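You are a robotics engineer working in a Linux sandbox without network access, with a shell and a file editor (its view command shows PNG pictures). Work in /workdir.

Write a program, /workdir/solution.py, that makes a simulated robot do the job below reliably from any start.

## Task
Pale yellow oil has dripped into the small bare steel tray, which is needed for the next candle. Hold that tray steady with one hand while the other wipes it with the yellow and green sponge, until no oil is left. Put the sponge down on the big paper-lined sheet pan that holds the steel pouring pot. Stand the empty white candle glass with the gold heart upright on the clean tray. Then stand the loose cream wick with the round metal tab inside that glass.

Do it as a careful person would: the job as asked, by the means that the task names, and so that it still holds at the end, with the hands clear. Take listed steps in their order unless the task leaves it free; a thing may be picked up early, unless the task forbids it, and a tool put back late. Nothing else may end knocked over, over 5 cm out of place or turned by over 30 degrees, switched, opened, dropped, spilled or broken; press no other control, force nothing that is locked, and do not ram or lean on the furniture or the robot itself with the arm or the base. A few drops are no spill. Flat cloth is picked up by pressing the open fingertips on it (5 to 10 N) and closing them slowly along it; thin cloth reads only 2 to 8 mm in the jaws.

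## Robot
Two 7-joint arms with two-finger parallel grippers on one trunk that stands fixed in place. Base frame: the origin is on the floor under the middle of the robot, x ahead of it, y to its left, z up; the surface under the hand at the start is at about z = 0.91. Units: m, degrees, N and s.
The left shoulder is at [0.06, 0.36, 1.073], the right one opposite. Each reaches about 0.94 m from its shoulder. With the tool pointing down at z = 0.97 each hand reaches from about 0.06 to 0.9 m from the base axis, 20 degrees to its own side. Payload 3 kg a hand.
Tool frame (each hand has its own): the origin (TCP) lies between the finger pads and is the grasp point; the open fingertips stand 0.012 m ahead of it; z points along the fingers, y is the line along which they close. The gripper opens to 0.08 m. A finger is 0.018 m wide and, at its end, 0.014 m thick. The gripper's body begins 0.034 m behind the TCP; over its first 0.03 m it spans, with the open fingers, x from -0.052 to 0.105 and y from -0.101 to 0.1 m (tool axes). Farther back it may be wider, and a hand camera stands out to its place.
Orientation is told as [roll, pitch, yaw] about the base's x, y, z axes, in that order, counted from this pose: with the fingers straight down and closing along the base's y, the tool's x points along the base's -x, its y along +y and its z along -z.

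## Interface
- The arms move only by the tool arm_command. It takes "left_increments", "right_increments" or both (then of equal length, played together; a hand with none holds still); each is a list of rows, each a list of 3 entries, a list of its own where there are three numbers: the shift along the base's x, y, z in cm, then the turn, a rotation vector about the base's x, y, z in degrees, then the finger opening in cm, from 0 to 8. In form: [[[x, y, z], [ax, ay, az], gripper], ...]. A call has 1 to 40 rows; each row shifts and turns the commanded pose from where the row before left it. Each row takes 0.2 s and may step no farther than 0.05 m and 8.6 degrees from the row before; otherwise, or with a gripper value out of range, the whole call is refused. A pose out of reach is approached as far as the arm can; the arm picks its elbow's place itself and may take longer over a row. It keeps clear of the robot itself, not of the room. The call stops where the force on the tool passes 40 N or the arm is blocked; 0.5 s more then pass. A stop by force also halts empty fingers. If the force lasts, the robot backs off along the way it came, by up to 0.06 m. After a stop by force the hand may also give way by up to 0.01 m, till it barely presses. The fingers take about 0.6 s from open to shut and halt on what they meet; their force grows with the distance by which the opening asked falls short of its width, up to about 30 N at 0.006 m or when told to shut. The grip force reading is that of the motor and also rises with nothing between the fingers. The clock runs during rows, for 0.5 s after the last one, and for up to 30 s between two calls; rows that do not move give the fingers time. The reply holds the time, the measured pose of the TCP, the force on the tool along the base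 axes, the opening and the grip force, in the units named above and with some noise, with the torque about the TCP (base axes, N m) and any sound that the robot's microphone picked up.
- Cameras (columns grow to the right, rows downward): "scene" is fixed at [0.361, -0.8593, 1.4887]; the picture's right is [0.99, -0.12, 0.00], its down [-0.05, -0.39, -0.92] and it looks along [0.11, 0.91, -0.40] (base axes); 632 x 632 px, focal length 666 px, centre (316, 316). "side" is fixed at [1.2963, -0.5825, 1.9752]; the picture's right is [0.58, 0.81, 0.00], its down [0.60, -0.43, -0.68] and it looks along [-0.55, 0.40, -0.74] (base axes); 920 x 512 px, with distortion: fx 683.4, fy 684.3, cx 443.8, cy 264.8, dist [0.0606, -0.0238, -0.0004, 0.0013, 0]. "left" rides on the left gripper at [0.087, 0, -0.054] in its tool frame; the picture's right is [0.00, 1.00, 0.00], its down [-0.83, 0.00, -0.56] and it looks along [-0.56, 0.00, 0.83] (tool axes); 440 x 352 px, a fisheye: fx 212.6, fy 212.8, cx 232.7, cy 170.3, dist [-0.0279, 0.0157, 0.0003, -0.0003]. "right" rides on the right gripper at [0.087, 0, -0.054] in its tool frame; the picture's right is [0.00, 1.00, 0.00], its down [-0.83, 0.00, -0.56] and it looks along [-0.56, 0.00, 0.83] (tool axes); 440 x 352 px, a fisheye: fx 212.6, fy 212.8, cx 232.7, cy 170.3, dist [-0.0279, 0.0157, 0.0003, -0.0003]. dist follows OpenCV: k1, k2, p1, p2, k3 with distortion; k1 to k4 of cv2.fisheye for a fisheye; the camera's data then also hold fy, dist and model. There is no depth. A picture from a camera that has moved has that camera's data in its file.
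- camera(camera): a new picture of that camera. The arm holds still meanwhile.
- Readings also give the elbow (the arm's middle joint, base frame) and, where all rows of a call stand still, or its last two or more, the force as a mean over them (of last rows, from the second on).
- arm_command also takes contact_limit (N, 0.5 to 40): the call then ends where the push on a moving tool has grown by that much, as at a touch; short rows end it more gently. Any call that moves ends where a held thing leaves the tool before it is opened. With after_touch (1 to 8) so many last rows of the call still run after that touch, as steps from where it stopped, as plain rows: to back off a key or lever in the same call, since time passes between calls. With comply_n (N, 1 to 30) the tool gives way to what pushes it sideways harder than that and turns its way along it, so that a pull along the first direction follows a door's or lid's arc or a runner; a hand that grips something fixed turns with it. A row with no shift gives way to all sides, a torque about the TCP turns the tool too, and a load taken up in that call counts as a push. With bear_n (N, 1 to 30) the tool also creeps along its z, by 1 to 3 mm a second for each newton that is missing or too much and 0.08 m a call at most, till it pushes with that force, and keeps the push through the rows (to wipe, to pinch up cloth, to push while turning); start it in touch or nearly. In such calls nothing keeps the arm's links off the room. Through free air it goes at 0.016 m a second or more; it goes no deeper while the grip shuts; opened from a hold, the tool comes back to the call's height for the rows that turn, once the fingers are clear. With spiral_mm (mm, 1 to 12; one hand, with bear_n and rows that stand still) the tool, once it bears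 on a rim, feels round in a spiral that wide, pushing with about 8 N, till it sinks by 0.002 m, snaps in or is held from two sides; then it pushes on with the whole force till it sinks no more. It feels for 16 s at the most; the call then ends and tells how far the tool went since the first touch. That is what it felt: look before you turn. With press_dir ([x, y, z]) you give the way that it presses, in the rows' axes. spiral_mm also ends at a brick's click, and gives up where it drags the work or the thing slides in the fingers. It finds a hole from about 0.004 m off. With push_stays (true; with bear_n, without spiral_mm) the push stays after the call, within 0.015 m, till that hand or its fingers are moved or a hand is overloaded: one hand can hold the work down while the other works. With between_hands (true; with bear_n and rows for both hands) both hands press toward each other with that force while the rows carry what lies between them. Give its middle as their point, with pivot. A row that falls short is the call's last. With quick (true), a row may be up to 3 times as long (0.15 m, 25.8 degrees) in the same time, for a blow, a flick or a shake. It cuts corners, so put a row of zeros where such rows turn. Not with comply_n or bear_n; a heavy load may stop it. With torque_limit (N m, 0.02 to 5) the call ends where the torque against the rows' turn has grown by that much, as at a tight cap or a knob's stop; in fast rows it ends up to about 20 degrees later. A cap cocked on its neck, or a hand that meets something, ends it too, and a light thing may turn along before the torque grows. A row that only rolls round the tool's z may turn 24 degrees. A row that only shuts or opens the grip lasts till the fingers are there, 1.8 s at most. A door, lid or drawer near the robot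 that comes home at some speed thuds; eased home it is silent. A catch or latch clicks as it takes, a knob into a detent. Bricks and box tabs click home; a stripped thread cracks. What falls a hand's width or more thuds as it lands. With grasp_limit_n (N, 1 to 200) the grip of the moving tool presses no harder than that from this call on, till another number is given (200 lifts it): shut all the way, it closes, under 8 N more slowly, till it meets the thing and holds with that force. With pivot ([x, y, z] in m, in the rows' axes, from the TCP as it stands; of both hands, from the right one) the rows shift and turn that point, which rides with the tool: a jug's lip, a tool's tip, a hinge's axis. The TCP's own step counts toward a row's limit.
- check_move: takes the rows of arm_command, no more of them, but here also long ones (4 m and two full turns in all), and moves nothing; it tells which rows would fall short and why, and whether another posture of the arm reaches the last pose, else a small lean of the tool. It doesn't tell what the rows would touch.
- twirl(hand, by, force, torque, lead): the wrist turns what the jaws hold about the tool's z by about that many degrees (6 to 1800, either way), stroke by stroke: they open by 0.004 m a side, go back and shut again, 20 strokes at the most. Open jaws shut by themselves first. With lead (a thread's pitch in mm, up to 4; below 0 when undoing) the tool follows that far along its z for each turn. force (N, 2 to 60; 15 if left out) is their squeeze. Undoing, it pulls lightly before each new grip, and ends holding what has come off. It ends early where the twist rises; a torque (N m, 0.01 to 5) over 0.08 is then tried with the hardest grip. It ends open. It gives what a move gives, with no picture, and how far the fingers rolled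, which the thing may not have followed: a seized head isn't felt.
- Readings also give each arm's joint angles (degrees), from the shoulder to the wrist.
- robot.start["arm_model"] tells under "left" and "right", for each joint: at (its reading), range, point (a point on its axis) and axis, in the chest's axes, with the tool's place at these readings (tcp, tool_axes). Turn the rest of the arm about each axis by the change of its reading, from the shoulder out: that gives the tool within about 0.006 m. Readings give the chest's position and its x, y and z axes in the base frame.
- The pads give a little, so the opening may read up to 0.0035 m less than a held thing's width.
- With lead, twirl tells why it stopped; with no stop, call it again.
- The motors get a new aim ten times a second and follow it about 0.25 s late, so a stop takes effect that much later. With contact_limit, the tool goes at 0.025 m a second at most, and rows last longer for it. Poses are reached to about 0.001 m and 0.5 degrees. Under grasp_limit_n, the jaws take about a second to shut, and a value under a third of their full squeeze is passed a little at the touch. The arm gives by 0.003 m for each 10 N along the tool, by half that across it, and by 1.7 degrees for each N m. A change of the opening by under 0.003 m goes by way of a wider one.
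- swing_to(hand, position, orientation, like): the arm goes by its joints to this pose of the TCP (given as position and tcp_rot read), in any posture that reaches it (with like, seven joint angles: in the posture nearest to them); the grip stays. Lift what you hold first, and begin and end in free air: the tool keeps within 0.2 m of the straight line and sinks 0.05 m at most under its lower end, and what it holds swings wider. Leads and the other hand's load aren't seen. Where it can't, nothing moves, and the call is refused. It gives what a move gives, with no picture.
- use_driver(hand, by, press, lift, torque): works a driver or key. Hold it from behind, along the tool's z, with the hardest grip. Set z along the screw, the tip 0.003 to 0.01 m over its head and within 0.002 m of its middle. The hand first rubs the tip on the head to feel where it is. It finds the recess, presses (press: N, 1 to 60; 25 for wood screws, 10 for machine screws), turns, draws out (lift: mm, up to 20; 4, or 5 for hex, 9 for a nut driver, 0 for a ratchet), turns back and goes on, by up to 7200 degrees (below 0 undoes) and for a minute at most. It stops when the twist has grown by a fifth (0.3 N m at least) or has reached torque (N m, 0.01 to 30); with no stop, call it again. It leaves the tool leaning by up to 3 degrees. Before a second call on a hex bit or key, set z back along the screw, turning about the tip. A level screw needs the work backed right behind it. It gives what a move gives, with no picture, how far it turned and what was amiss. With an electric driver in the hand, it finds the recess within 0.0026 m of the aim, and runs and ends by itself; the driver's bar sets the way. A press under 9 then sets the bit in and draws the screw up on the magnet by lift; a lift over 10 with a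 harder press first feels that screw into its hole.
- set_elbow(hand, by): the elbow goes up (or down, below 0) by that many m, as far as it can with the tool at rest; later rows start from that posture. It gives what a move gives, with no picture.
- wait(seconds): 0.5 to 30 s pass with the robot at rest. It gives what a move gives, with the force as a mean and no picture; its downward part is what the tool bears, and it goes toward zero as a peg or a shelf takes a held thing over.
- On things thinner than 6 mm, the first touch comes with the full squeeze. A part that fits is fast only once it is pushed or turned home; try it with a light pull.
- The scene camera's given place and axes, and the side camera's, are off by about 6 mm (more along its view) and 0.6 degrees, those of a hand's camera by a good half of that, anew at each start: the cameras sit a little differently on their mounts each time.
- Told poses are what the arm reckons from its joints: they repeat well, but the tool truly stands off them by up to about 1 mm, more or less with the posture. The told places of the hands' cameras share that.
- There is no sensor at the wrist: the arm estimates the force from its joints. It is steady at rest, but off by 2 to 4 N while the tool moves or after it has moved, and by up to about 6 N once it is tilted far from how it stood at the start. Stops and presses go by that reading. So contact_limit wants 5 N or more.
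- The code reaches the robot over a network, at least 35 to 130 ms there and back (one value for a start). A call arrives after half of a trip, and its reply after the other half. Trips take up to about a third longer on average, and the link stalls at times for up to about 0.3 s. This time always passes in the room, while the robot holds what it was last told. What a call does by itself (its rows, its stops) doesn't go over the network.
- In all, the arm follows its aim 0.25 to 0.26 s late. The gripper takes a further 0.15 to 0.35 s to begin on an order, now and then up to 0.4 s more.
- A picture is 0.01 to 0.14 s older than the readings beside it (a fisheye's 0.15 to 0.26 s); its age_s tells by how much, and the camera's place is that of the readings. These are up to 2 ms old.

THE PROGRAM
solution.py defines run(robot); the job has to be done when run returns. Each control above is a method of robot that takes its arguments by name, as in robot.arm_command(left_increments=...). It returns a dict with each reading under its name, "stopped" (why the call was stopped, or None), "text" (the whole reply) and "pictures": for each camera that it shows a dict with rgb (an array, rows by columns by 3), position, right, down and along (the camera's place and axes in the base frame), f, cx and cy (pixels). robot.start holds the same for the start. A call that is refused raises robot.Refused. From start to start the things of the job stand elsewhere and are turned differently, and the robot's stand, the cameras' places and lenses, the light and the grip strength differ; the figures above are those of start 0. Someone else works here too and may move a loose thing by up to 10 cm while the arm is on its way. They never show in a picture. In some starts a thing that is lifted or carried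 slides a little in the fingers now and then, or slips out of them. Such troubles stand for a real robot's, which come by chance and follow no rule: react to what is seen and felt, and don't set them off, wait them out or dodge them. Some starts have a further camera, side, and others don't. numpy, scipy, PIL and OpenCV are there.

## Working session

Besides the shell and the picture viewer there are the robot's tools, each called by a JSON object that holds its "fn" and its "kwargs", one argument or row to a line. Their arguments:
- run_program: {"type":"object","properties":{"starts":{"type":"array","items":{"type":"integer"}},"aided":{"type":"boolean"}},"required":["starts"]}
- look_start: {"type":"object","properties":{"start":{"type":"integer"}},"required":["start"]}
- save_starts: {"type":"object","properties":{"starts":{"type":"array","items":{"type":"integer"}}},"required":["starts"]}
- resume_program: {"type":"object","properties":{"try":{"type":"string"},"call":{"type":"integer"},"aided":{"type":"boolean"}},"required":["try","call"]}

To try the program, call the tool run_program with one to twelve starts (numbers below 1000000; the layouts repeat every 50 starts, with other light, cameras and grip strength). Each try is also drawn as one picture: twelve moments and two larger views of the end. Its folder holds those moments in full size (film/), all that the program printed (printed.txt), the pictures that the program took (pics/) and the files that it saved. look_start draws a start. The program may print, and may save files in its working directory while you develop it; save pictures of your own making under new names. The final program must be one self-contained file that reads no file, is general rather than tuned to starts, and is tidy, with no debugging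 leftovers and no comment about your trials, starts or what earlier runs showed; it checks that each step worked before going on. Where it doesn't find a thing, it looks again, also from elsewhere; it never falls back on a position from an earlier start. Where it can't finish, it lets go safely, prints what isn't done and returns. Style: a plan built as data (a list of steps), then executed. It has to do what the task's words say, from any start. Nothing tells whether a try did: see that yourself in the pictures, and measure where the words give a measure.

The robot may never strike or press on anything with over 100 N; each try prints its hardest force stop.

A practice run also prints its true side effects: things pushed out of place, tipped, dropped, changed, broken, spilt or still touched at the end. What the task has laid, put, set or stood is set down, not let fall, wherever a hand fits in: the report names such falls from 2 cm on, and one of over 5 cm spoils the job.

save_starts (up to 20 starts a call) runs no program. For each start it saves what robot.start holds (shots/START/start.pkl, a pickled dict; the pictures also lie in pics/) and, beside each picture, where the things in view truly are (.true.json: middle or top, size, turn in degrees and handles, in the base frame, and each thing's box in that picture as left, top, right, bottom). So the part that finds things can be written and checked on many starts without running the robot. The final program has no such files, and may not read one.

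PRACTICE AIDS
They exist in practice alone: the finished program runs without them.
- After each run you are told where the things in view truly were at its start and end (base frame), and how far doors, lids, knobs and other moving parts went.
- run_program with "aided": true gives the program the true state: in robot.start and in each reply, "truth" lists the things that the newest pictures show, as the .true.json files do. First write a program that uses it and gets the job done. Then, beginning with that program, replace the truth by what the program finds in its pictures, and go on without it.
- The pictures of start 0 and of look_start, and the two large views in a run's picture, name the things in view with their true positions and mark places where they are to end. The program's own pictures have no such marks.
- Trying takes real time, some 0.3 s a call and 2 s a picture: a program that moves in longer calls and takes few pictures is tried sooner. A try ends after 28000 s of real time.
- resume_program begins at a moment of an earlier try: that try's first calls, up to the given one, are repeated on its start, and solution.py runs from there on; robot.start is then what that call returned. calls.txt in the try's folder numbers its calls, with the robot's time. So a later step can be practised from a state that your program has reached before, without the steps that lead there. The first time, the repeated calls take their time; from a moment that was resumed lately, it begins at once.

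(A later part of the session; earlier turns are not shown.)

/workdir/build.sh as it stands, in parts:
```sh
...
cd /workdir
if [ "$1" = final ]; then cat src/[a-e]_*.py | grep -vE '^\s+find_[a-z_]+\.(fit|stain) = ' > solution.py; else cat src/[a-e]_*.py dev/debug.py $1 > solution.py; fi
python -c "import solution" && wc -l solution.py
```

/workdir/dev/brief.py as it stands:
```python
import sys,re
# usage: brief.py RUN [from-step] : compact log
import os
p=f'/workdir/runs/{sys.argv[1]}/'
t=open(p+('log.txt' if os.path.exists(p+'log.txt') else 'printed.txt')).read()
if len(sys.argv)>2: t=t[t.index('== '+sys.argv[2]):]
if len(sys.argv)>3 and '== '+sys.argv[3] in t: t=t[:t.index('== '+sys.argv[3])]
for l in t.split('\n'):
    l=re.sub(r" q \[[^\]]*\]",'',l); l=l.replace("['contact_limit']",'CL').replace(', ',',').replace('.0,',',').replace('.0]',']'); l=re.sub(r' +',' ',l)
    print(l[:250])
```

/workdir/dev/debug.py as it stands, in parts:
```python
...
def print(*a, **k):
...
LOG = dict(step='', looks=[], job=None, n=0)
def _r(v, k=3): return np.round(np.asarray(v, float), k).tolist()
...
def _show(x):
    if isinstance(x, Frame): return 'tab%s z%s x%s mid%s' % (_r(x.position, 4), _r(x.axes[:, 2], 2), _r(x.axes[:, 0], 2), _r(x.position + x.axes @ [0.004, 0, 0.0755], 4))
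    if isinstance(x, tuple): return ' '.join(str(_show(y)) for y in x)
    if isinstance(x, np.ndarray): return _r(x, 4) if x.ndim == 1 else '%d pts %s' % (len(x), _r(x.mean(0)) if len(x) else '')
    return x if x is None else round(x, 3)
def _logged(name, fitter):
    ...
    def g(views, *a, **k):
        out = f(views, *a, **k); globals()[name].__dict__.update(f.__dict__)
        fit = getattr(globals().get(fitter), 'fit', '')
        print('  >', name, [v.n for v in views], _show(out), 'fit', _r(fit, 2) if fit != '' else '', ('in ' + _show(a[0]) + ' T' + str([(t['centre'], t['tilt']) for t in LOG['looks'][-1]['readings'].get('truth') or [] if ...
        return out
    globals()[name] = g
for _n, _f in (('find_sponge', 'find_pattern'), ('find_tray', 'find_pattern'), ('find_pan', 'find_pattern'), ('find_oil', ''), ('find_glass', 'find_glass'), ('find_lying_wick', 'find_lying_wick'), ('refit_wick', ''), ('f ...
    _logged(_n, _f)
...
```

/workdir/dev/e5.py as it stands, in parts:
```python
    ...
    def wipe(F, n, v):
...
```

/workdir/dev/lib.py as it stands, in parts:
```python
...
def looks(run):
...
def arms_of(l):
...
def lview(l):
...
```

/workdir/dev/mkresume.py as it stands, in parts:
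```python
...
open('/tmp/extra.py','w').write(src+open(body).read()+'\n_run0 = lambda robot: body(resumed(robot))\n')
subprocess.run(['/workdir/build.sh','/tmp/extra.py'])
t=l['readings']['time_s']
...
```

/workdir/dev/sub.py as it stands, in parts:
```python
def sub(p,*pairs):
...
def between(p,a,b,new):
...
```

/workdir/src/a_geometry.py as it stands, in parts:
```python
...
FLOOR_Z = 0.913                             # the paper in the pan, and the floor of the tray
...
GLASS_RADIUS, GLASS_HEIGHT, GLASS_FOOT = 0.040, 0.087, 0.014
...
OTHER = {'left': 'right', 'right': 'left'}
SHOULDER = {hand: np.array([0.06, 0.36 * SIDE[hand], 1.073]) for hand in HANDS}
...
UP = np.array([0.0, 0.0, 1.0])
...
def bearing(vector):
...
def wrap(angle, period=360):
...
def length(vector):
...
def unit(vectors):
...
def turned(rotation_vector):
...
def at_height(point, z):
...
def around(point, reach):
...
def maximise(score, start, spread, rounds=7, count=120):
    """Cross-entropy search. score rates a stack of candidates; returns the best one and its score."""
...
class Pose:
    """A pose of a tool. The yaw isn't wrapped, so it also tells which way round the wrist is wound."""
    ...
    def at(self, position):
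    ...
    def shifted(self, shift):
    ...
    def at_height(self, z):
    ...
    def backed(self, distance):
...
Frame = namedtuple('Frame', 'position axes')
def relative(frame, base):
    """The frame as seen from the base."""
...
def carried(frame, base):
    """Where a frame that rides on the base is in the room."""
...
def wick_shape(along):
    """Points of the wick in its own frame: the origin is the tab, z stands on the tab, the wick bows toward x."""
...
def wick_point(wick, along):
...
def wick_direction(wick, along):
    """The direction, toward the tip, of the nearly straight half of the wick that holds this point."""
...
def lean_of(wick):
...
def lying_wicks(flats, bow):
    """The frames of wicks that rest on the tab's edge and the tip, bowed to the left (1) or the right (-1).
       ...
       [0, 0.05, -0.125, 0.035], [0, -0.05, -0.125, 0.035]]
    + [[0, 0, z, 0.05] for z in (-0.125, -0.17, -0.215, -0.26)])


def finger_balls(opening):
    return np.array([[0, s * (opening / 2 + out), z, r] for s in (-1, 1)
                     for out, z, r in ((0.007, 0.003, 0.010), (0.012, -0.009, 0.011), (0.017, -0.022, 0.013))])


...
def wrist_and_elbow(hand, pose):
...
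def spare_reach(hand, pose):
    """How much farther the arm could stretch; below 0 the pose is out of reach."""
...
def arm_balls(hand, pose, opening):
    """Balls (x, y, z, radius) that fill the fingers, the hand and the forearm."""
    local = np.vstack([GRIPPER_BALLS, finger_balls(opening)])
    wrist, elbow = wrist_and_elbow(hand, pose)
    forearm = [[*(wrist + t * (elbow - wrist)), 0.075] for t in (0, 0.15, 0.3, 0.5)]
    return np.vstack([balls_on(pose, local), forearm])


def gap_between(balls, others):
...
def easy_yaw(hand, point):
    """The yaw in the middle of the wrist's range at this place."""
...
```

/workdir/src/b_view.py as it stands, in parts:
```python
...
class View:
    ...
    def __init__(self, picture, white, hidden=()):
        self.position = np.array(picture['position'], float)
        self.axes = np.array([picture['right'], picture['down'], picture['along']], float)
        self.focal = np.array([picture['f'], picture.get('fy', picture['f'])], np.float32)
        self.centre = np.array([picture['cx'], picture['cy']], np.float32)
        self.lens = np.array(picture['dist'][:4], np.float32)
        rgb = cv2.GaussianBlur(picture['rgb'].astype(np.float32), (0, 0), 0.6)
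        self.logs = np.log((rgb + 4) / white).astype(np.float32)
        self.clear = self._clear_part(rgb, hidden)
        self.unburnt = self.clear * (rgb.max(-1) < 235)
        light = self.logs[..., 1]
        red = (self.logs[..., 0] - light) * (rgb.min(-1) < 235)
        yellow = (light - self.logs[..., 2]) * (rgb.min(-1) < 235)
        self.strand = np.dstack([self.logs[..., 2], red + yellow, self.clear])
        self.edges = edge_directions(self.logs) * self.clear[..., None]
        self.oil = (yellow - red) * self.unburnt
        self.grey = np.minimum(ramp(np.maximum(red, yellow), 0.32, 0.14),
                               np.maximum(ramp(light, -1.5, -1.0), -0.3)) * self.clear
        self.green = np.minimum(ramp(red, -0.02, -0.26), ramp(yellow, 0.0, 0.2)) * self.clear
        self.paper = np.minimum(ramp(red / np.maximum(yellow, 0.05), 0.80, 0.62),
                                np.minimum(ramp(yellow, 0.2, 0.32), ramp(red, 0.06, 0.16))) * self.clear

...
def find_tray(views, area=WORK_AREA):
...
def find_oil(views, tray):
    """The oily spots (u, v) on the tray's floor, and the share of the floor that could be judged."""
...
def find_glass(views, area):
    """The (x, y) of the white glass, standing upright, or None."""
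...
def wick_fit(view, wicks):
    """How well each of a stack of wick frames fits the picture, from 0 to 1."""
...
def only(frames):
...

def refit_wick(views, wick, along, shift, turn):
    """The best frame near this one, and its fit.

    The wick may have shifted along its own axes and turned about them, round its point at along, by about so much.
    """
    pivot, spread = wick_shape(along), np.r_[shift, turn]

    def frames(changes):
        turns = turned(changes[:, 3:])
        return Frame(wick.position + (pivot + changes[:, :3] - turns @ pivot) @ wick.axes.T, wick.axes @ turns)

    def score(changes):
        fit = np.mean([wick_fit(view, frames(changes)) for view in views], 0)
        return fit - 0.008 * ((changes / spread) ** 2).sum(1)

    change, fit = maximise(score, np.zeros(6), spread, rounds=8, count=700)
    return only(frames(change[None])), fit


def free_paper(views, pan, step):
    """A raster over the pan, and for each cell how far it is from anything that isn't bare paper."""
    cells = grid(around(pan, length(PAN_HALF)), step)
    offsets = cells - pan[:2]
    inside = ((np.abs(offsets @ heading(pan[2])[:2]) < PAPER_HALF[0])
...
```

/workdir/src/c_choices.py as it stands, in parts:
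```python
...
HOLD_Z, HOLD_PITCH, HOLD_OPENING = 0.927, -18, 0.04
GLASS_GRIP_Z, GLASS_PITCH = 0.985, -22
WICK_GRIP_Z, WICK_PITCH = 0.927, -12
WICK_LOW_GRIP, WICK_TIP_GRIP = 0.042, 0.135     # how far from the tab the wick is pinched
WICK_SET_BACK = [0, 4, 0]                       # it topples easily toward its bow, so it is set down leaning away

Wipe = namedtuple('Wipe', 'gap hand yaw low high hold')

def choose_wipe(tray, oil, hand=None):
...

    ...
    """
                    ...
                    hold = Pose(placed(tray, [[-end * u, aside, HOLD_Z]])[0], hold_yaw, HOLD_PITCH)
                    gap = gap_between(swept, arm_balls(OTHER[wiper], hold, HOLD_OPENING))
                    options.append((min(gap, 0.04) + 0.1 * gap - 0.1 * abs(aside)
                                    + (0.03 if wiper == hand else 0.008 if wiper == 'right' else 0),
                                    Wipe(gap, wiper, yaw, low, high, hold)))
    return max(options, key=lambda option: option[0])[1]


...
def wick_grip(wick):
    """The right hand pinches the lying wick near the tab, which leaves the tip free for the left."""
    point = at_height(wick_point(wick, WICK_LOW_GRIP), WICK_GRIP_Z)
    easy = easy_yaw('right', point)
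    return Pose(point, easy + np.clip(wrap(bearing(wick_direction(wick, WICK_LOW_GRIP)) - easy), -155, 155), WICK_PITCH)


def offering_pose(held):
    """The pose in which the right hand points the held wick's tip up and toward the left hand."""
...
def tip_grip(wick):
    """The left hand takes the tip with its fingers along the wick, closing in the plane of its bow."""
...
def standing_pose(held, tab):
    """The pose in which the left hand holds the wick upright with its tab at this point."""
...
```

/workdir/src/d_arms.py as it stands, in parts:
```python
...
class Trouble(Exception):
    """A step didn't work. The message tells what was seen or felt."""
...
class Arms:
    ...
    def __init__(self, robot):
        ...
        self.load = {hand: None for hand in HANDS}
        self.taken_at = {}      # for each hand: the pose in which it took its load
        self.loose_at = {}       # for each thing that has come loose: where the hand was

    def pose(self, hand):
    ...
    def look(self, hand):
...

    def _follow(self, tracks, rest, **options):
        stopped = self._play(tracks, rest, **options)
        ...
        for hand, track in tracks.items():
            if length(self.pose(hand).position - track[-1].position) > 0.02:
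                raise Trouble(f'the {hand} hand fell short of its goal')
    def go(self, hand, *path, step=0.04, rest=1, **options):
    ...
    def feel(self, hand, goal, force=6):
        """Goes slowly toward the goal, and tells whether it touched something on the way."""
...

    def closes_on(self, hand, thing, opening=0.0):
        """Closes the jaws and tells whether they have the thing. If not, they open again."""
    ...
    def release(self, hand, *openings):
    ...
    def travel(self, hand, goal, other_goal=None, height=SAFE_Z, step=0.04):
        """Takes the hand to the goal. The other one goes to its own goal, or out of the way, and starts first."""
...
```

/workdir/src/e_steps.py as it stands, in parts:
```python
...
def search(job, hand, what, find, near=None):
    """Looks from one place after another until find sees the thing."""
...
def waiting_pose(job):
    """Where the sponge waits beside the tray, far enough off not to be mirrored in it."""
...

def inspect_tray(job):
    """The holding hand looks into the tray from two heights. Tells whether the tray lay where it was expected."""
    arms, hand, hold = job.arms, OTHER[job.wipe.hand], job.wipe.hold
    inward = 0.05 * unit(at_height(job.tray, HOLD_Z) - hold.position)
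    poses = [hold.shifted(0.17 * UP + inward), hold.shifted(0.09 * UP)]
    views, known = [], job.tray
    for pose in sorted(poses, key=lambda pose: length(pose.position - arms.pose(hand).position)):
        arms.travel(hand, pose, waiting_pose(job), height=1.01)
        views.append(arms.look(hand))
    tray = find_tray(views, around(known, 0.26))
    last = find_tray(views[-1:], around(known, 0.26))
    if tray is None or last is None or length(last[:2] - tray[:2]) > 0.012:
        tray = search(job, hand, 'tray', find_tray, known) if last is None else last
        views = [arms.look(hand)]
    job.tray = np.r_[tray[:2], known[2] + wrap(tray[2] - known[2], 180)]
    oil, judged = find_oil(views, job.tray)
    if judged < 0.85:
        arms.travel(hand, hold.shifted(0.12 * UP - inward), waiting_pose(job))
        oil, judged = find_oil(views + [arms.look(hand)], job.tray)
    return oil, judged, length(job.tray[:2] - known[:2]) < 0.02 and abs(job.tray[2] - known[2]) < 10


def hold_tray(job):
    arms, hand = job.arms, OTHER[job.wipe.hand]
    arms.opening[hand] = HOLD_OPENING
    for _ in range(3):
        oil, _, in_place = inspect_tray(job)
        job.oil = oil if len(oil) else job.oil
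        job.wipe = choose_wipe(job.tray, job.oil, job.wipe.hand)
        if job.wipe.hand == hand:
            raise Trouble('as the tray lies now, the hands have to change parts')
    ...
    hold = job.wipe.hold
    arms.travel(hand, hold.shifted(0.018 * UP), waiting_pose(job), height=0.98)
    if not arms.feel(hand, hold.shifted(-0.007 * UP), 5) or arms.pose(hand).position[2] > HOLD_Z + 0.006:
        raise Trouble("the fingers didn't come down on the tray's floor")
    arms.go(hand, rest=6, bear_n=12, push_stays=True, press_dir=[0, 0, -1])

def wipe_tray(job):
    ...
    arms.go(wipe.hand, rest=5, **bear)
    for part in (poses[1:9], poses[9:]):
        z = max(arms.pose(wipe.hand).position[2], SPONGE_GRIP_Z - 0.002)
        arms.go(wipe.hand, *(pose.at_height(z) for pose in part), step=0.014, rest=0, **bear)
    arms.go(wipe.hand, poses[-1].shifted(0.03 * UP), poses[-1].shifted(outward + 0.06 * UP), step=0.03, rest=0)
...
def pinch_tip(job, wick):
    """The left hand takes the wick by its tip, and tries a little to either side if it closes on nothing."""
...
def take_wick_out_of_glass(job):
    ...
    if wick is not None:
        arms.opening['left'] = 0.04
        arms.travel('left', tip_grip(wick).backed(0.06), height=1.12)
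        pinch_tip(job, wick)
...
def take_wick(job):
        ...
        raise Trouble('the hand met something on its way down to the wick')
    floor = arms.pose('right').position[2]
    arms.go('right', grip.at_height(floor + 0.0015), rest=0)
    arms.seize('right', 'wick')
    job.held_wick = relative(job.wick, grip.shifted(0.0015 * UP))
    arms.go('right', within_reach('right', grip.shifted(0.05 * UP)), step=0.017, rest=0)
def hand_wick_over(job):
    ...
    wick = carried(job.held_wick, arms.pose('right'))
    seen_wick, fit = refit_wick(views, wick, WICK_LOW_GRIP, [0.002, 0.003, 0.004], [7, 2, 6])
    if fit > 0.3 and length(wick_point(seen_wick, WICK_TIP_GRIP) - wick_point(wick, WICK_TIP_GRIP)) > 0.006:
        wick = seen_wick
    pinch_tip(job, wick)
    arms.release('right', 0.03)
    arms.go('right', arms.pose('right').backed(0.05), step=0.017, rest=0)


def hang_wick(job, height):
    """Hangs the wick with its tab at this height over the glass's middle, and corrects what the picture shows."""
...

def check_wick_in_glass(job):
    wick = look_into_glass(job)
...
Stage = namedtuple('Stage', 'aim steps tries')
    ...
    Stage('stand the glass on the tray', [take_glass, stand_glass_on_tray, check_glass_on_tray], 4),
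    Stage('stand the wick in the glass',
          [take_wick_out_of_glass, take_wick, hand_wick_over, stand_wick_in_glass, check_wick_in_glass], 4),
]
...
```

{"fn": "resume_program", "kwargs": {
  "try": "021_start19",
  "call": 54
}}

```text
start 19: the program ran to its end; ended at 143 s after 53 calls; force stops 0; side effects: wick a1 is still touched; picture: runs/030_start19/film.png
truly, at the start (base frame, m): sponge middle [0.437, -0.108, 0.926]; drip tray middle [0.483, 0.122, 0.915], turned 174.0 degrees; front sheet pan top [0.785, -0.074, 0.912], turned -91.0 degrees; candle glass middle [0.766, -0.009, 0.956], turned -91.0 degrees; drip tray top [0.483, 0.119, 0.912], turned 174.0 degrees; tabbed wick middle [0.799, -0.077, 0.918], turned -91.0 degrees; curled label strip middle [0.682, 0.031, 0.927], turned -91.0 degrees; candle glass middle [0.768, 0.093, 0.956], turned -91.0 degrees; kitchen scale tare button middle [0.644, 0.465, 0.929], slid to -0.0 (shut 0.0, open 0.002); label drawer middle [0.537, 0.28, 0.829], slid to 0.0 (shut 0.0, open 0.3)
truly, at the end (base frame, m): sponge middle [0.708, -0.144, 0.929]; drip tray middle [0.483, 0.122, 0.915], turned 174.0 degrees; front sheet pan top [0.785, -0.074, 0.912], turned -91.0 degrees; candle glass middle [0.484, 0.123, 0.957], turned -78.0 degrees; drip tray top [0.483, 0.119, 0.912], turned 174.0 degrees; tabbed wick middle [0.486, -0.079, 1.084], turned -15.0 degrees; curled label strip middle [0.682, 0.031, 0.927], turned -91.0 degrees; sheet pan middle [0.785, -0.074, 0.923], turned -91.0 degrees; parchment liner middle [0.793, -0.074, 0.914], its own corners [[0.64, 0.137, 0.913], [0.635, -0.281, 0.913], [0.939, -0.263, 0.932], [0.943, 0.111, 0.93]], 100% lying open;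 stirring stick middle [0.788, -0.193, 0.914], turned -2.0 degrees; candle glass middle [0.768, 0.093, 0.956], turned -91.0 degrees; stirring stick middle [0.79, -0.244, 0.914], turned -3.0 degrees; pouring pot middle [0.869, 0.03, 0.972], turned 89.0 degrees; beaker middle [0.884, -0.186, 0.947], turned 95.0 degrees; beaker middle [0.888, -0.243, 0.947], turned 95.0 degrees
truly, parts that move: kitchen scale tare button slides from 0 (shut) to 2 (open) mm: -0 at the start, -0 to -0 on the way, -0 at the end; label drawer slides from 0 (shut) to 300 (open) mm: 0 at the start, 0 to 0 on the way, 0 at the end; tool drawer slides from 0 (shut) to 300 (open) mm: 0 at the start, 0 to 0 on the way, 0 at the end; thermometer key slides from 0 (shut) to 2 (open) mm: -0 at the start, -0 to -0 on the way, -0 at the end
pick [ 0.7513 -0.0788  0.9264] 0.0015
ho (-2, 2) 105.7 L 0.0015 34.6 R 0.001 34.3 dF [-2.3, -0.0, -0.7] dp [0.3, 0.5, -0.2] 
ho   R 0.001
ho (-2, 2) 109.7 L 0.0015 33.7 R 0.0005 34.4 dF [0.5, 4.3, 0.3] dp [-0.1, 0.7, -0.9] 
ho   R 0.0013
ho (-2, 0) 113.8 L 0.0008 33.8 R 0.0003 33.9 dF [0.8, 1.1, -0.4] dp [-0.1, 0.5, -0.2] 
ho   R 0.0013
ho (-2, 6) 117.8 L 0.0015 34.6 R 0.001 34.0 dF [-0.1, 2.3, -1.6] dp [-0.4, 0.8, -0.4] 
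ho   R 0.0013
ho (-1, 2) 121.5 L 0.0015 33.9 R 0.0008 34.2 dF [-0.1, 1.6, -1.1] dp [-0.2, 0.3, -0.2] 
ho   R 0.0013
ho (-4, 2) 125.6 L 0.0008 33.9 R 0.0003 34.1 dF [0.8, 0.8, -0.4] dp [-0.5, 0.1, -1.1] 
ho   R 0.0013
ho (0.5, 2) 129.6 L 0.0008 34.2 R 0.0003 34.2 dF [1.0, 0.1, 0.8] dp [0.1, -0.4, 0.4] 
ho   R 0.001
ho (-5.5, 2) 133.5 L 0.0013 33.4 R 0.0008 33.8 dF [0.3, 4.0, -1.6] dp [-0.1, 1.2, -1.0] 
ho   R 0.0013
ho (2, 2) 137.4 L 0.0015 33.8 R 0.001 33.4 dF [0.5, 1.1, 1.0] dp [0.2, -0.1, 0.5] 
ho   R 0.0013
ho (-7, 2) 141.3 L 0.001 33.6 R 0.0005 33.6 dF [-0.5, 3.4, -0.3] dp [0.4, 1.9, -1.4] 
ho   R 0.0015
END t 142.9
```

```bash
cd /workdir/dev; python brief.py 021_start27 stand_wick check_wick | cut -c1-215; python - <<'E'
from lib import *
L=looks('030_start19'); print([(i,l['hand']) for i,l in enumerate(L)][:6])
l=L[3]; w=carried(Frame(*l['job']['held_wick']),arms_of(l).pose('right'))
for v in ([lview(L[3])],[lview(L[4])],[lview(L[3]),lview(L[4])]):
    s,fit=refit_wick(v,w,0.028,[0.003,0.003,0.004],[7,2,6])
    print(fit,np.round(Rotation.from_matrix(w.axes.T@s.axes).as_rotvec(degrees=True),1),np.round(1000*(wick_point(s,0.028)-wick_point(w,0.028))@w.axes,1))
E
python pics.py 030_start19:3 030_start19:4 030_start19:7 021_start27:18 021_start27:19 021_start27:20
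```

```text
== stand_wick_in_glass t=110.8 
 114.4 l n14 [0.4396,0.0732,1.1601] [-39,0,10] e0.5 F [0.1,-1.5,0] w 0.0019 21.5 
 114.4 r n10 [0.3795,-0.4998,1.2209] [45,0,-0] e1.0 F [0.6,-0.4,0.4] w 0.03 0.1 
 116.2 l n5 [0.4388,0.1533,1.1593] [-30,0,10] e0.8 F [0.1,-0.3,0.4] w 0.0019 20.9 
 > refit_wick [18] tab[0.444,0.1498,1.0248] z[-0.03,-0,1] x[0.43,0.9,0.02] mid[0.4432,0.1533,1.1003] 0.497 fit in tab[0.4347,0.1465,1.0243] z[0,-0,1] x[0.49,0.87,0] mid[0.4367,0.1499,1.0998] T[]
 > find_glass [18] [0.4379,0.1513] fit [0.85,-0.28] 
 118.3 l n5 [0.441,0.1583,1.081] [-29,2,9] e0.4 F [0.5,-1.2,2.5] w 0.0019 21.3 
 > refit_wick [19] tab[0.4422,0.1544,0.946] z[-0.01,0.01,1] x[0.46,0.89,-0] mid[0.4434,0.1585,1.0214] 0.513 fit in tab[0.4375,0.1514,0.946] z[0,-0,1] x[0.42,0.91,0] mid[0.4393,0.1548,1.0215] T[]
 > find_glass [19] [0.4396,0.15] fit [0.86,-0.45] 
 119.4 l n1 [0.4393,0.1489,1.0748] [-29,2,13] e0.6 F [1.6,-0.5,1.5] w 0.0019 20.7 
 121.3 l n7 [0.4391,0.1493,1.0573] [-29,2,14] e10.1 F [0.5,0.6,2.2] w 0.0019 21.2 CL stopped in row 7 (left hand): touch,as far along as the tool got 
 122.1 l n1 [0.4391,0.149,1.0578] [-29,3,13] e0.6 F [0.4,0.2,1.7] w 0.0019 21.4 
 123.4 l n0 [0.4392,0.1491,1.0579] [-29,3,13] e0.2 F [0.7,0.2,1.9] w 0.0056 0.0 
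 124.7 l n0 [0.4392,0.1491,1.0579] [-29,3,13] e0.0 F [0.5,0.2,1.9] w 0.0089 0.1 
 126.0 l n0 [0.4392,0.1491,1.0579] [-29,3,13] e0.0 F [0.5,0.2,2] w 0.0129 0.2 
 127.3 l n0 [0.4392,0.1491,1.0579] [-29,3,13] e0.0 F [0.7,-0.1,1.9] w 0.017 0.0 
 128.7 l n0 [0.4392,0.1491,1.0579] [-29,3,13] e0.0 F [0.7,0.1,2] w 0.02 0.1 
 129.8 l n0 [0.4392,0.1491,1.0579] [-29,3,13] e0.0 F [0.7,-0.1,2] w 0.0241 0.1 
 131.2 l n0 [0.4392,0.1491,1.0579] [-29,3,13] e0.0 F [0.8,-0.1,2] w 0.0278 0.1 
 132.5 l n0 [0.4392,0.1491,1.0579] [-29,3,13] e0.0 F [0.7,-0.2,2] w 0.0311 0.1 
 133.4 l n0 [0.4392,0.1491,1.0579] [-29,3,13] e0.0 F [0.7,-0.3,2] w 0.0348 0.1 
 134.8 l n0 [0.4392,0.1491,1.0579] [-29,3,13] e0.0 F [0.8,-0.4,1.8] w 0.0389 0.1 
 136.1 l n0 [0.4392,0.1491,1.0579] [-29,3,13] e0.0 F [0.7,-0.4,2] w 0.0429 0.1 
 137.5 l n4 [0.4354,0.1377,1.1064] [-29,3,13] e0.2 F [0,0.5,0.4] w 0.0429 0.1 

[(0, 'right'), (1, 'left'), (2, 'right'), (3, 'right'), (4, 'right'), (5, 'right')]
0.1700073523420623 [1.1 1.  3.7] [ 1.2  0.6 -0.2]
0.24950163091570474 [ 3.3 -0.8 -3.3] [-1.1  1.4  2.2]
0.20318413001490218 [ 3.5 -0.2 -4.3] [-1.2  1.4  1.9]
```

View /tmp/m.png

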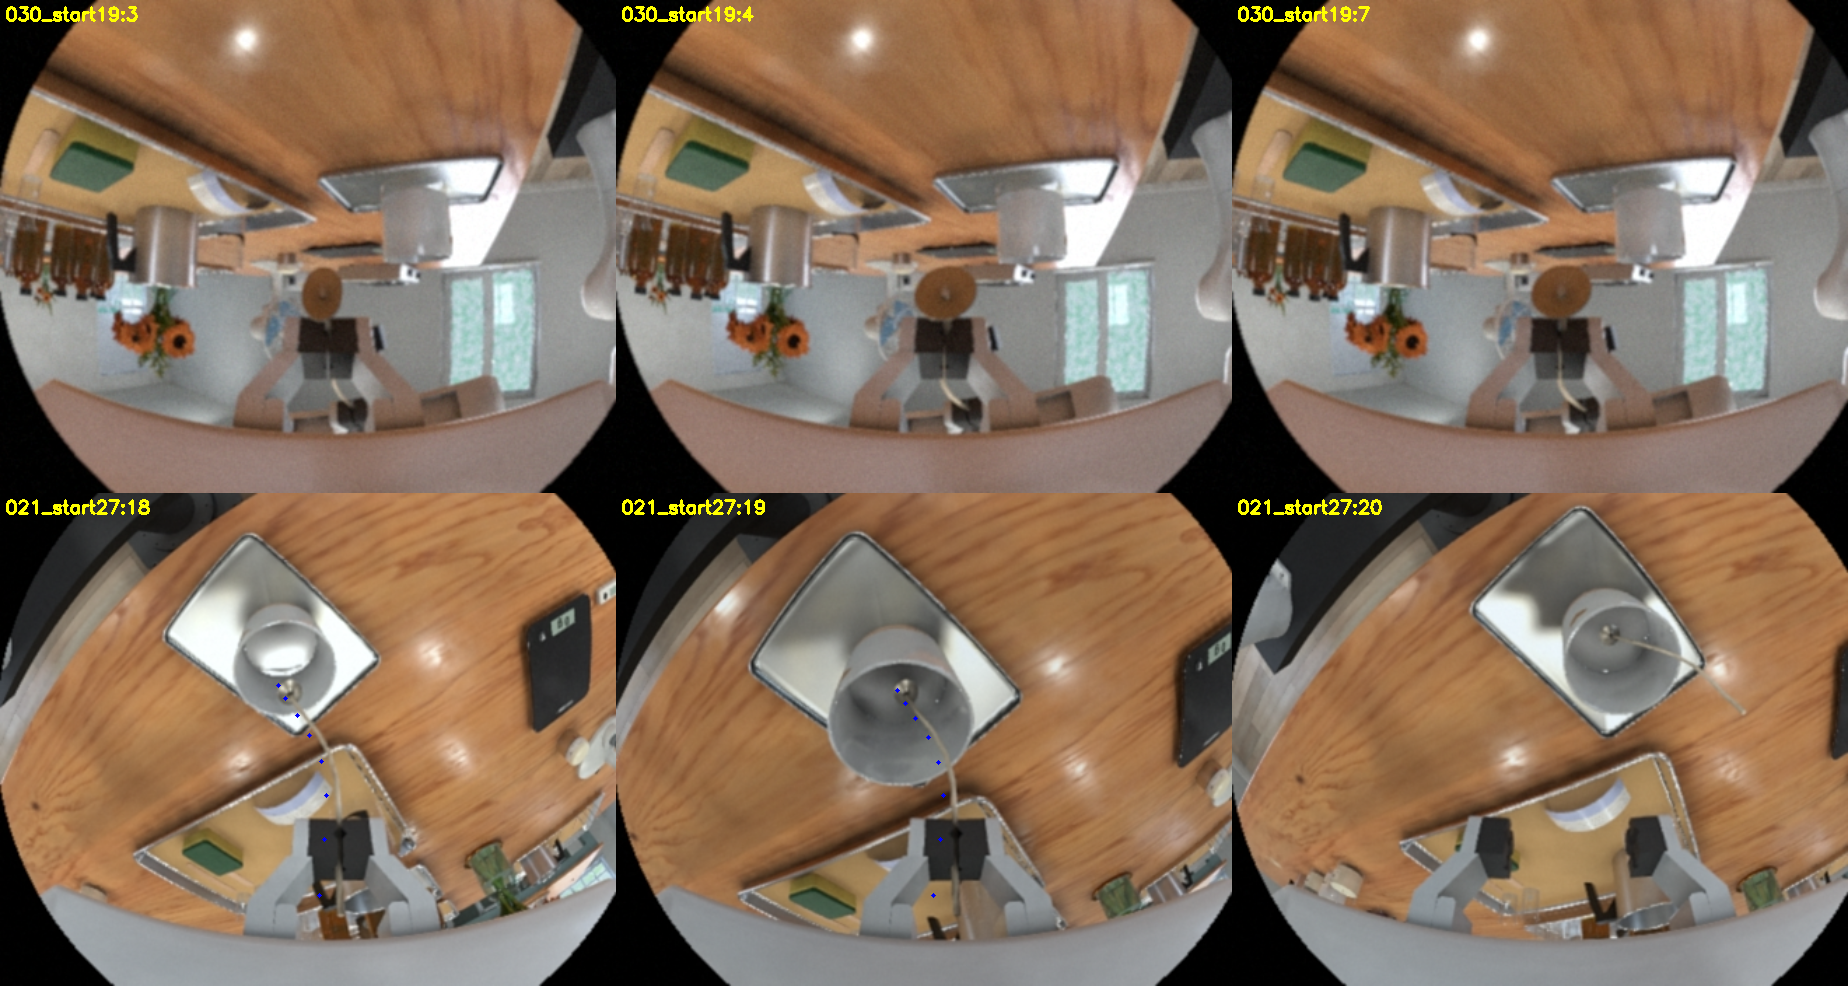

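```bash
cd /workdir/dev; python - <<'E'
from sub import *
sub('src/b_view.py',
("self.unburnt = self.clear * (rgb.max(-1) < 235)","self.unburnt = self.clear * (rgb.max(-1) < 245)"))
between('src/b_view.py','def refit_wick(','def free_paper(','''def refit_wick(views, wick, along, turn):
    """The frame of a wick that is pinched at along, as the pictures show it, or None if they don't.

    It may have turned about its own axes by about turn. A shift is put down to the camera's mount, unless the wick
    has clearly slid through the jaws.
    """
    pivot, spread = wick_shape(along), np.r_[0.004, 0.004, 0.004, turn]

    def frames(changes):
        turns = turned(changes[:, 3:])
        return Frame(wick.position + (pivot + changes[:, :3] - turns @ pivot) @ wick.axes.T, wick.axes @ turns)

    def score(changes):
        fit = np.mean([wick_fit(view, frames(changes)) for view in views], 0)
        return fit - 0.008 * ((changes / spread) ** 2).sum(1)

    change, fit = maximise(score, np.zeros(6), spread, rounds=9, count=1000)
    refit_wick.fit = np.r_[fit, 1000 * change[:3], change[3:]]
    change[:3] *= [0, 0, abs(change[2]) > 0.009]
    return only(frames(change[None])) if fit > 0.3 else None


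''')
sub('src/c_choices.py',
("WICK_GRIP_Z, WICK_PITCH = 0.927, -12\nWICK_LOW_GRIP, WICK_TIP_GRIP = 0.042, 0.135 ","WICK_GRIP_Z = 0.926\nWICK_LOW_GRIP, WICK_TIP_GRIP = 0.028, 0.135 "),
("'gap hand yaw low high hold'","'hand yaw low high hold crowded'"),
('''                    gap = gap_between(swept, arm_balls(OTHER[wiper], hold, HOLD_OPENING))
''','''                    holder = arm_balls(OTHER[wiper], hold, HOLD_OPENING)
                    gap, crowded = gap_between(swept, holder), gap_between(swept, holder[-len(FOREARM_SHARES):]) < 0.045
'''),
("Wipe(gap, wiper, yaw, low, high, hold)","Wipe(wiper, yaw, low, high, hold, crowded)"),
('''    """The right hand pinches the lying wick near the tab, which leaves the tip free for the left."""
''','''    """The right hand pinches the lying wick near the tab, which leaves the tip free for the left.

    The fingers stand as upright as the reach allows, so that the wick lies well inside the pads.
    """
'''),
('''    return Pose(point, easy + np.clip(wrap(bearing(wick_direction(wick, WICK_LOW_GRIP)) - easy), -155, 155), WICK_PITCH)
''','''    yaw = easy + np.clip(wrap(bearing(wick_direction(wick, WICK_LOW_GRIP)) - easy), -155, 155)
    poses = [Pose(point, yaw, pitch) for pitch in range(-3, -16, -2)]
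    return next((pose for pose in poses if spare_reach('right', pose) > 0.004), poses[-1])
'''))
sub('src/a_geometry.py',
("def finger_balls(","FOREARM_SHARES = (0, 0.15, 0.3, 0.5)\n\n\ndef finger_balls("),
("    + [[0, 0, z, 0.05] for z in (-0.125, -0.17, -0.215, -0.26)])\n\n\n","    + [[0, 0, z, 0.05] for z in (-0.125, -0.17, -0.215, -0.26)])\n"),
("for t in (0, 0.15, 0.3, 0.5)]","for t in FOREARM_SHARES]"))
sub('src/d_arms.py',
("    def _follow(self, tracks, rest, **options):","    def _follow(self, tracks, rest, slack=0.02, **options):"),
("track[-1].position) > 0.02:","track[-1].position) > slack:"),
("        self.taken_at = {}      # for","        self.taken_at = {}      # for"),
("        self.loose_at = {}       #","        self.loose_at = {}      #"),
("    def closes_on(","""    def lower_elbow(self, hand, by):
        self.readings = self.robot.set_elbow(hand=hand, by=-by)

    def closes_on("""))
between('src/e_steps.py','def inspect_tray(','def hold_tray(','''def inspect_tray(job):
    """The holding hand looks into the tray from two heights, and from other sides if glare hides the floor.

    Returns the oil, the share of the floor that could be judged, and whether the tray lay where it was expected.
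    """
    arms, hand, hold = job.arms, OTHER[job.wipe.hand], job.wipe.hold
    inward = 0.05 * unit(at_height(job.tray, HOLD_Z) - hold.position)
    poses = [hold.shifted(0.17 * UP + inward), hold.shifted(0.09 * UP)]
    views, known = [], job.tray
    for pose in sorted(poses, key=lambda pose: length(pose.position - arms.pose(hand).position)):
        arms.travel(hand, pose, waiting_pose(job), height=1.01)
        views.append(arms.look(hand))
    tray = find_tray(views, around(known, 0.26))
    last = find_tray(views[-1:], around(known, 0.26))
    if tray is None or last is None or length(last[:2] - tray[:2]) > 0.012:
        tray = search(job, hand, 'tray', find_tray, known) if last is None else last
        views = [arms.look(hand)]
    job.tray = np.r_[tray[:2], known[2] + wrap(tray[2] - known[2], 180)]
    oil, judged = find_oil(views, job.tray)
    over = at_height(job.tray, 1.09)
    yaws = easy_yaw(hand, over) + np.array([-125, -45, 45, 125])
    for yaw in sorted(yaws, key=lambda yaw: -abs(wrap(yaw - hold.angles[0]))):
        if judged < 0.85 and not len(oil):
            arms.travel(hand, Pose(over, yaw), waiting_pose(job), height=1.04)
            views.append(arms.look(hand))
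            oil, judged = find_oil(views, job.tray)
    return oil, judged, length(job.tray[:2] - known[:2]) < 0.02 and abs(job.tray[2] - known[2]) < 10


''')
sub('src/e_steps.py',
('''    arms.travel(hand, hold.shifted(0.018 * UP), waiting_pose(job), height=0.98)
''','''    arms.travel(hand, hold.shifted(0.018 * UP), waiting_pose(job), height=0.98)
    if job.wipe.crowded:
        arms.lower_elbow(hand, 0.07)
'''),
('''    for part in (poses[1:9], poses[9:]):
''','''    for part in (poses[1:5], poses[5:10], poses[10:14], poses[14:]):       # a stroke ends early at the other arm
'''),
("step=0.014, rest=0, **bear)","step=0.014, rest=0, slack=0.06, **bear)"),
('''    floor = arms.pose('right').position[2]
    arms.go('right', grip.at_height(floor + 0.0015), rest=0)
''','''    arms.go('right', grip.at_height(arms.pose('right').position[2] + 0.0005), rest=0)
'''),
("relative(job.wick, grip.shifted(0.0015 * UP))","relative(job.wick, grip)"),
('''    seen_wick, fit = refit_wick(views, wick, WICK_LOW_GRIP, [0.002, 0.003, 0.004], [7, 2, 6])
    if fit > 0.3 and length(wick_point(seen_wick, WICK_TIP_GRIP) - wick_point(wick, WICK_TIP_GRIP)) > 0.006:
        wick = seen_wick
    pinch_tip(job, wick)
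''','''    pinch_tip(job, refit_wick(views, wick, WICK_LOW_GRIP, [5, 2, 3])
              or refit_wick(views, wick, WICK_LOW_GRIP, [18, 3, 10]) or wick)
'''))
between('src/e_steps.py','def hang_wick(','def check_wick_in_glass(','''def sees_held_wick(job, view, turn):
    """Tells whether the view shows the wick in the left hand, turned by about so much at most, and notes how."""
    hand = job.arms.pose('left')
    wick = refit_wick([view], carried(job.held_wick, hand), WICK_TIP_GRIP, turn)
    job.held_wick = job.held_wick if wick is None else relative(wick, hand)
    return wick is not None


def hang_wick(job, height, *turns):
    """Hangs the wick upright with its tab at this height over the glass's middle, as the left camera sees both."""
    arms = job.arms
    for _ in range(4):
        arms.go('left', standing_pose(job.held_wick, at_height(job.glass, height)), step=0.018)
        view = arms.look('left')
        if not any(sees_held_wick(job, view, turn) for turn in turns):
            raise Trouble("the wick isn't seen hanging from the fingers as it should")
        glass = find_glass([view], around(job.glass, 0.14))
        if glass is None:
            raise Trouble("the glass can't be seen under the wick")
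        job.glass, moved = glass, length(glass - job.glass)
        if moved < 0.012 and lean_of(carried(job.held_wick, arms.pose('left'))) < 3:
            return


def hang_wick_over_glass(job):
    """The left camera can't judge a lean toward itself well, so the right one looks from the side."""
    arms, height = job.arms, FLOOR_Z + GLASS_HEIGHT + 0.025
    ready = standing_pose(job.held_wick, at_height(job.glass, height) - [0, 0.08, 0])
    aside = Pose(at_height(job.glass, 1.1) - [0, 0.27, 0], 85, -50)
    arms.travel('left', ready, aside, height=ready.position[2], step=0.025)
    hang_wick(job, height, [3, 2, 4], [15, 12, 10])
    arms.go('right', aside.at(at_height(job.glass, 1.07) - [0, 0.12, 0]))
    sees_held_wick(job, arms.look('right'), [4, 0.3, 2])
    arms.go('right', aside, rest=0)


def stand_wick_in_glass(job):
    arms, floor = job.arms, FLOOR_Z + GLASS_FOOT + 0.001
    hang_wick(job, floor + 0.018, [0.5, 1, 3])
    tilted = Frame(job.held_wick.position, job.held_wick.axes @ turned(WICK_SET_BACK))
    pose = standing_pose(tilted, at_height(job.glass, floor))
    arms.go('left', pose.shifted(0.012 * UP), rest=0)
    if not arms.feel('left', pose.shifted(-0.016 * UP), 5):
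        raise Trouble("the wick's tab didn't meet the glass's floor")
    arms.go('left', arms.pose('left').shifted(0.001 * UP), rest=0)
    arms.release('left', *np.arange(0.0055, 0.044, 0.0037))
    arms.loose_at['wick'] = arms.pose('left').position
    arms.go('left', arms.pose('left').backed(0.05), step=0.015, rest=0)


''')
sub('src/e_steps.py',
('''    Stage('stand the wick in the glass',
          [take_wick_out_of_glass, take_wick, hand_wick_over, stand_wick_in_glass, check_wick_in_glass], 4),''',
'''    Stage('stand the wick in the glass', [take_wick_out_of_glass, take_wick, hand_wick_over, hang_wick_over_glass,
                                          stand_wick_in_glass, check_wick_in_glass], 4),'''),
("    arms.opening['left'] = 0.04\n    arms.travel('right', offer","    arms.opening['left'] = 0.04\n    arms.travel('right', offer"),
("    arms.release('right', 0.03)\n    arms.go('right', arms.pose('right').backed(0.05), step=0.017, rest=0)\n","    arms.release('right', 0.03)\n    arms.go('right', arms.pose('right').backed(0.05), step=0.017, rest=0)\n    arms.opening['right'] = 0.08\n"))
sub('dev/debug.py',("('refit_wick', '')","('refit_wick', 'refit_wick')"),
("fit != ''","not isinstance(fit, str)"),
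(""", ('in ' + _show(a[0]) + ' T' + str([(t['centre'], t['tilt']) for t in LOG['looks'][-1]['readings'].get('truth') or [] if t['name'] == 'tabbed wick'])) if name == 'refit_wick' else '')""",""", (' T' + str([(t['centre'], t['tilt']) for t in LOG['looks'][-1]['readings'].get('truth') or [] if t['name'] == 'tabbed wick'])) if name == 'refit_wick' else '')"""),
("    if isinstance(x, Frame): return 'tab%s z%s x%s mid%s'","    if isinstance(x, Frame) and LOG['step'][:4] in ('hand', 'hang', 'stan'): return 'z%s' % _r(x.axes[:, 2], 3)\n    if isinstance(x, Frame): return 'tab%s z%s x%s mid%s'"))
sub('build.sh',("find_[a-z_]+\\.","(re)?fi(nd|t)_[a-z_]+\\."))
E
cd ..; ./build.sh; cd dev; python - <<'E'
from lib import *
for x in (0.674,0.724,0.774):
  for y in (-0.122,-0.022):
    w=only(lying_wicks(np.array([[x+0.0745,y,-1]]),-1)); g=wick_grip(w); held=relative(w,g); o=offering_pose(held); t=tip_grip(carried(held,o))
    print(x,y,g.angles,round(spare_reach('right',g),3),o.angles,np.round(t.position,3),np.round(t.angles),round(gap_between(arm_balls('left',t,0.04),arm_balls('right',o,0.0)),3))
held=relative(carried(held,o),t)
for g in ((0.41,0.08),(0.53,0.08),(0.42,0.19),(0.53,0.19)):
    s=Pose(at_height(g,1.07)-[0,0.12,0],85,-50); a=Pose(at_height(g,1.1)-[0,0.27,0],85,-50)
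    gap=lambda l,r:round(gap_between(arm_balls('left',l,0),arm_balls('right',r,0.08)),3)
    print(g,gap(standing_pose(held,at_height(g,1.025)),s),gap(standing_pose(held,at_height(g,1.025)-[0,0.08,0]),a),gap(standing_pose(held,at_height(g,0.93)),a),round(length(wrist_and_elbow('right',a)[0]-SHOULDER['right']),3),round(length(wrist_and_elbow('right',o)[0]-SHOULDER['right']),3))
E
```

```text
1460 solution.py
0.674 -0.122 [-13.36693007  -3.           0.        ] 0.125 [ 63. -45.   0.] [ 0.501 -0.034  1.122] [-118.  -51.   23.] 0.068
0.674 -0.022 [-13.36693007  -3.           0.        ] 0.084 [ 63. -45.   0.] [ 0.501 -0.034  1.122] [-118.  -51.   23.] 0.068
0.724 -0.122 [-13.36693007  -3.           0.        ] 0.078 [ 63. -45.   0.] [ 0.501 -0.034  1.122] [-118.  -51.   23.] 0.068
0.724 -0.022 [-13.36693007  -3.           0.        ] 0.04 [ 63. -45.   0.] [ 0.501 -0.034  1.122] [-118.  -51.   23.] 0.068
0.774 -0.122 [-13.36693007  -3.           0.        ] 0.031 [ 63. -45.   0.] [ 0.501 -0.034  1.122] [-118.  -51.   23.] 0.068
0.774 -0.022 [-13.36693007  -7.           0.        ] 0.006 [ 63. -45.   0.] [ 0.502 -0.031  1.116] [-118.  -55.   24.] 0.071
(0.41, 0.08) 0.068 0.121 0.161 0.304 0.326
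(0.53, 0.08) 0.06 0.111 0.155 0.412 0.326
(0.42, 0.19) 0.056 0.108 0.152 0.331 0.326
(0.53, 0.19) 0.052 0.101 0.149 0.426 0.326
```

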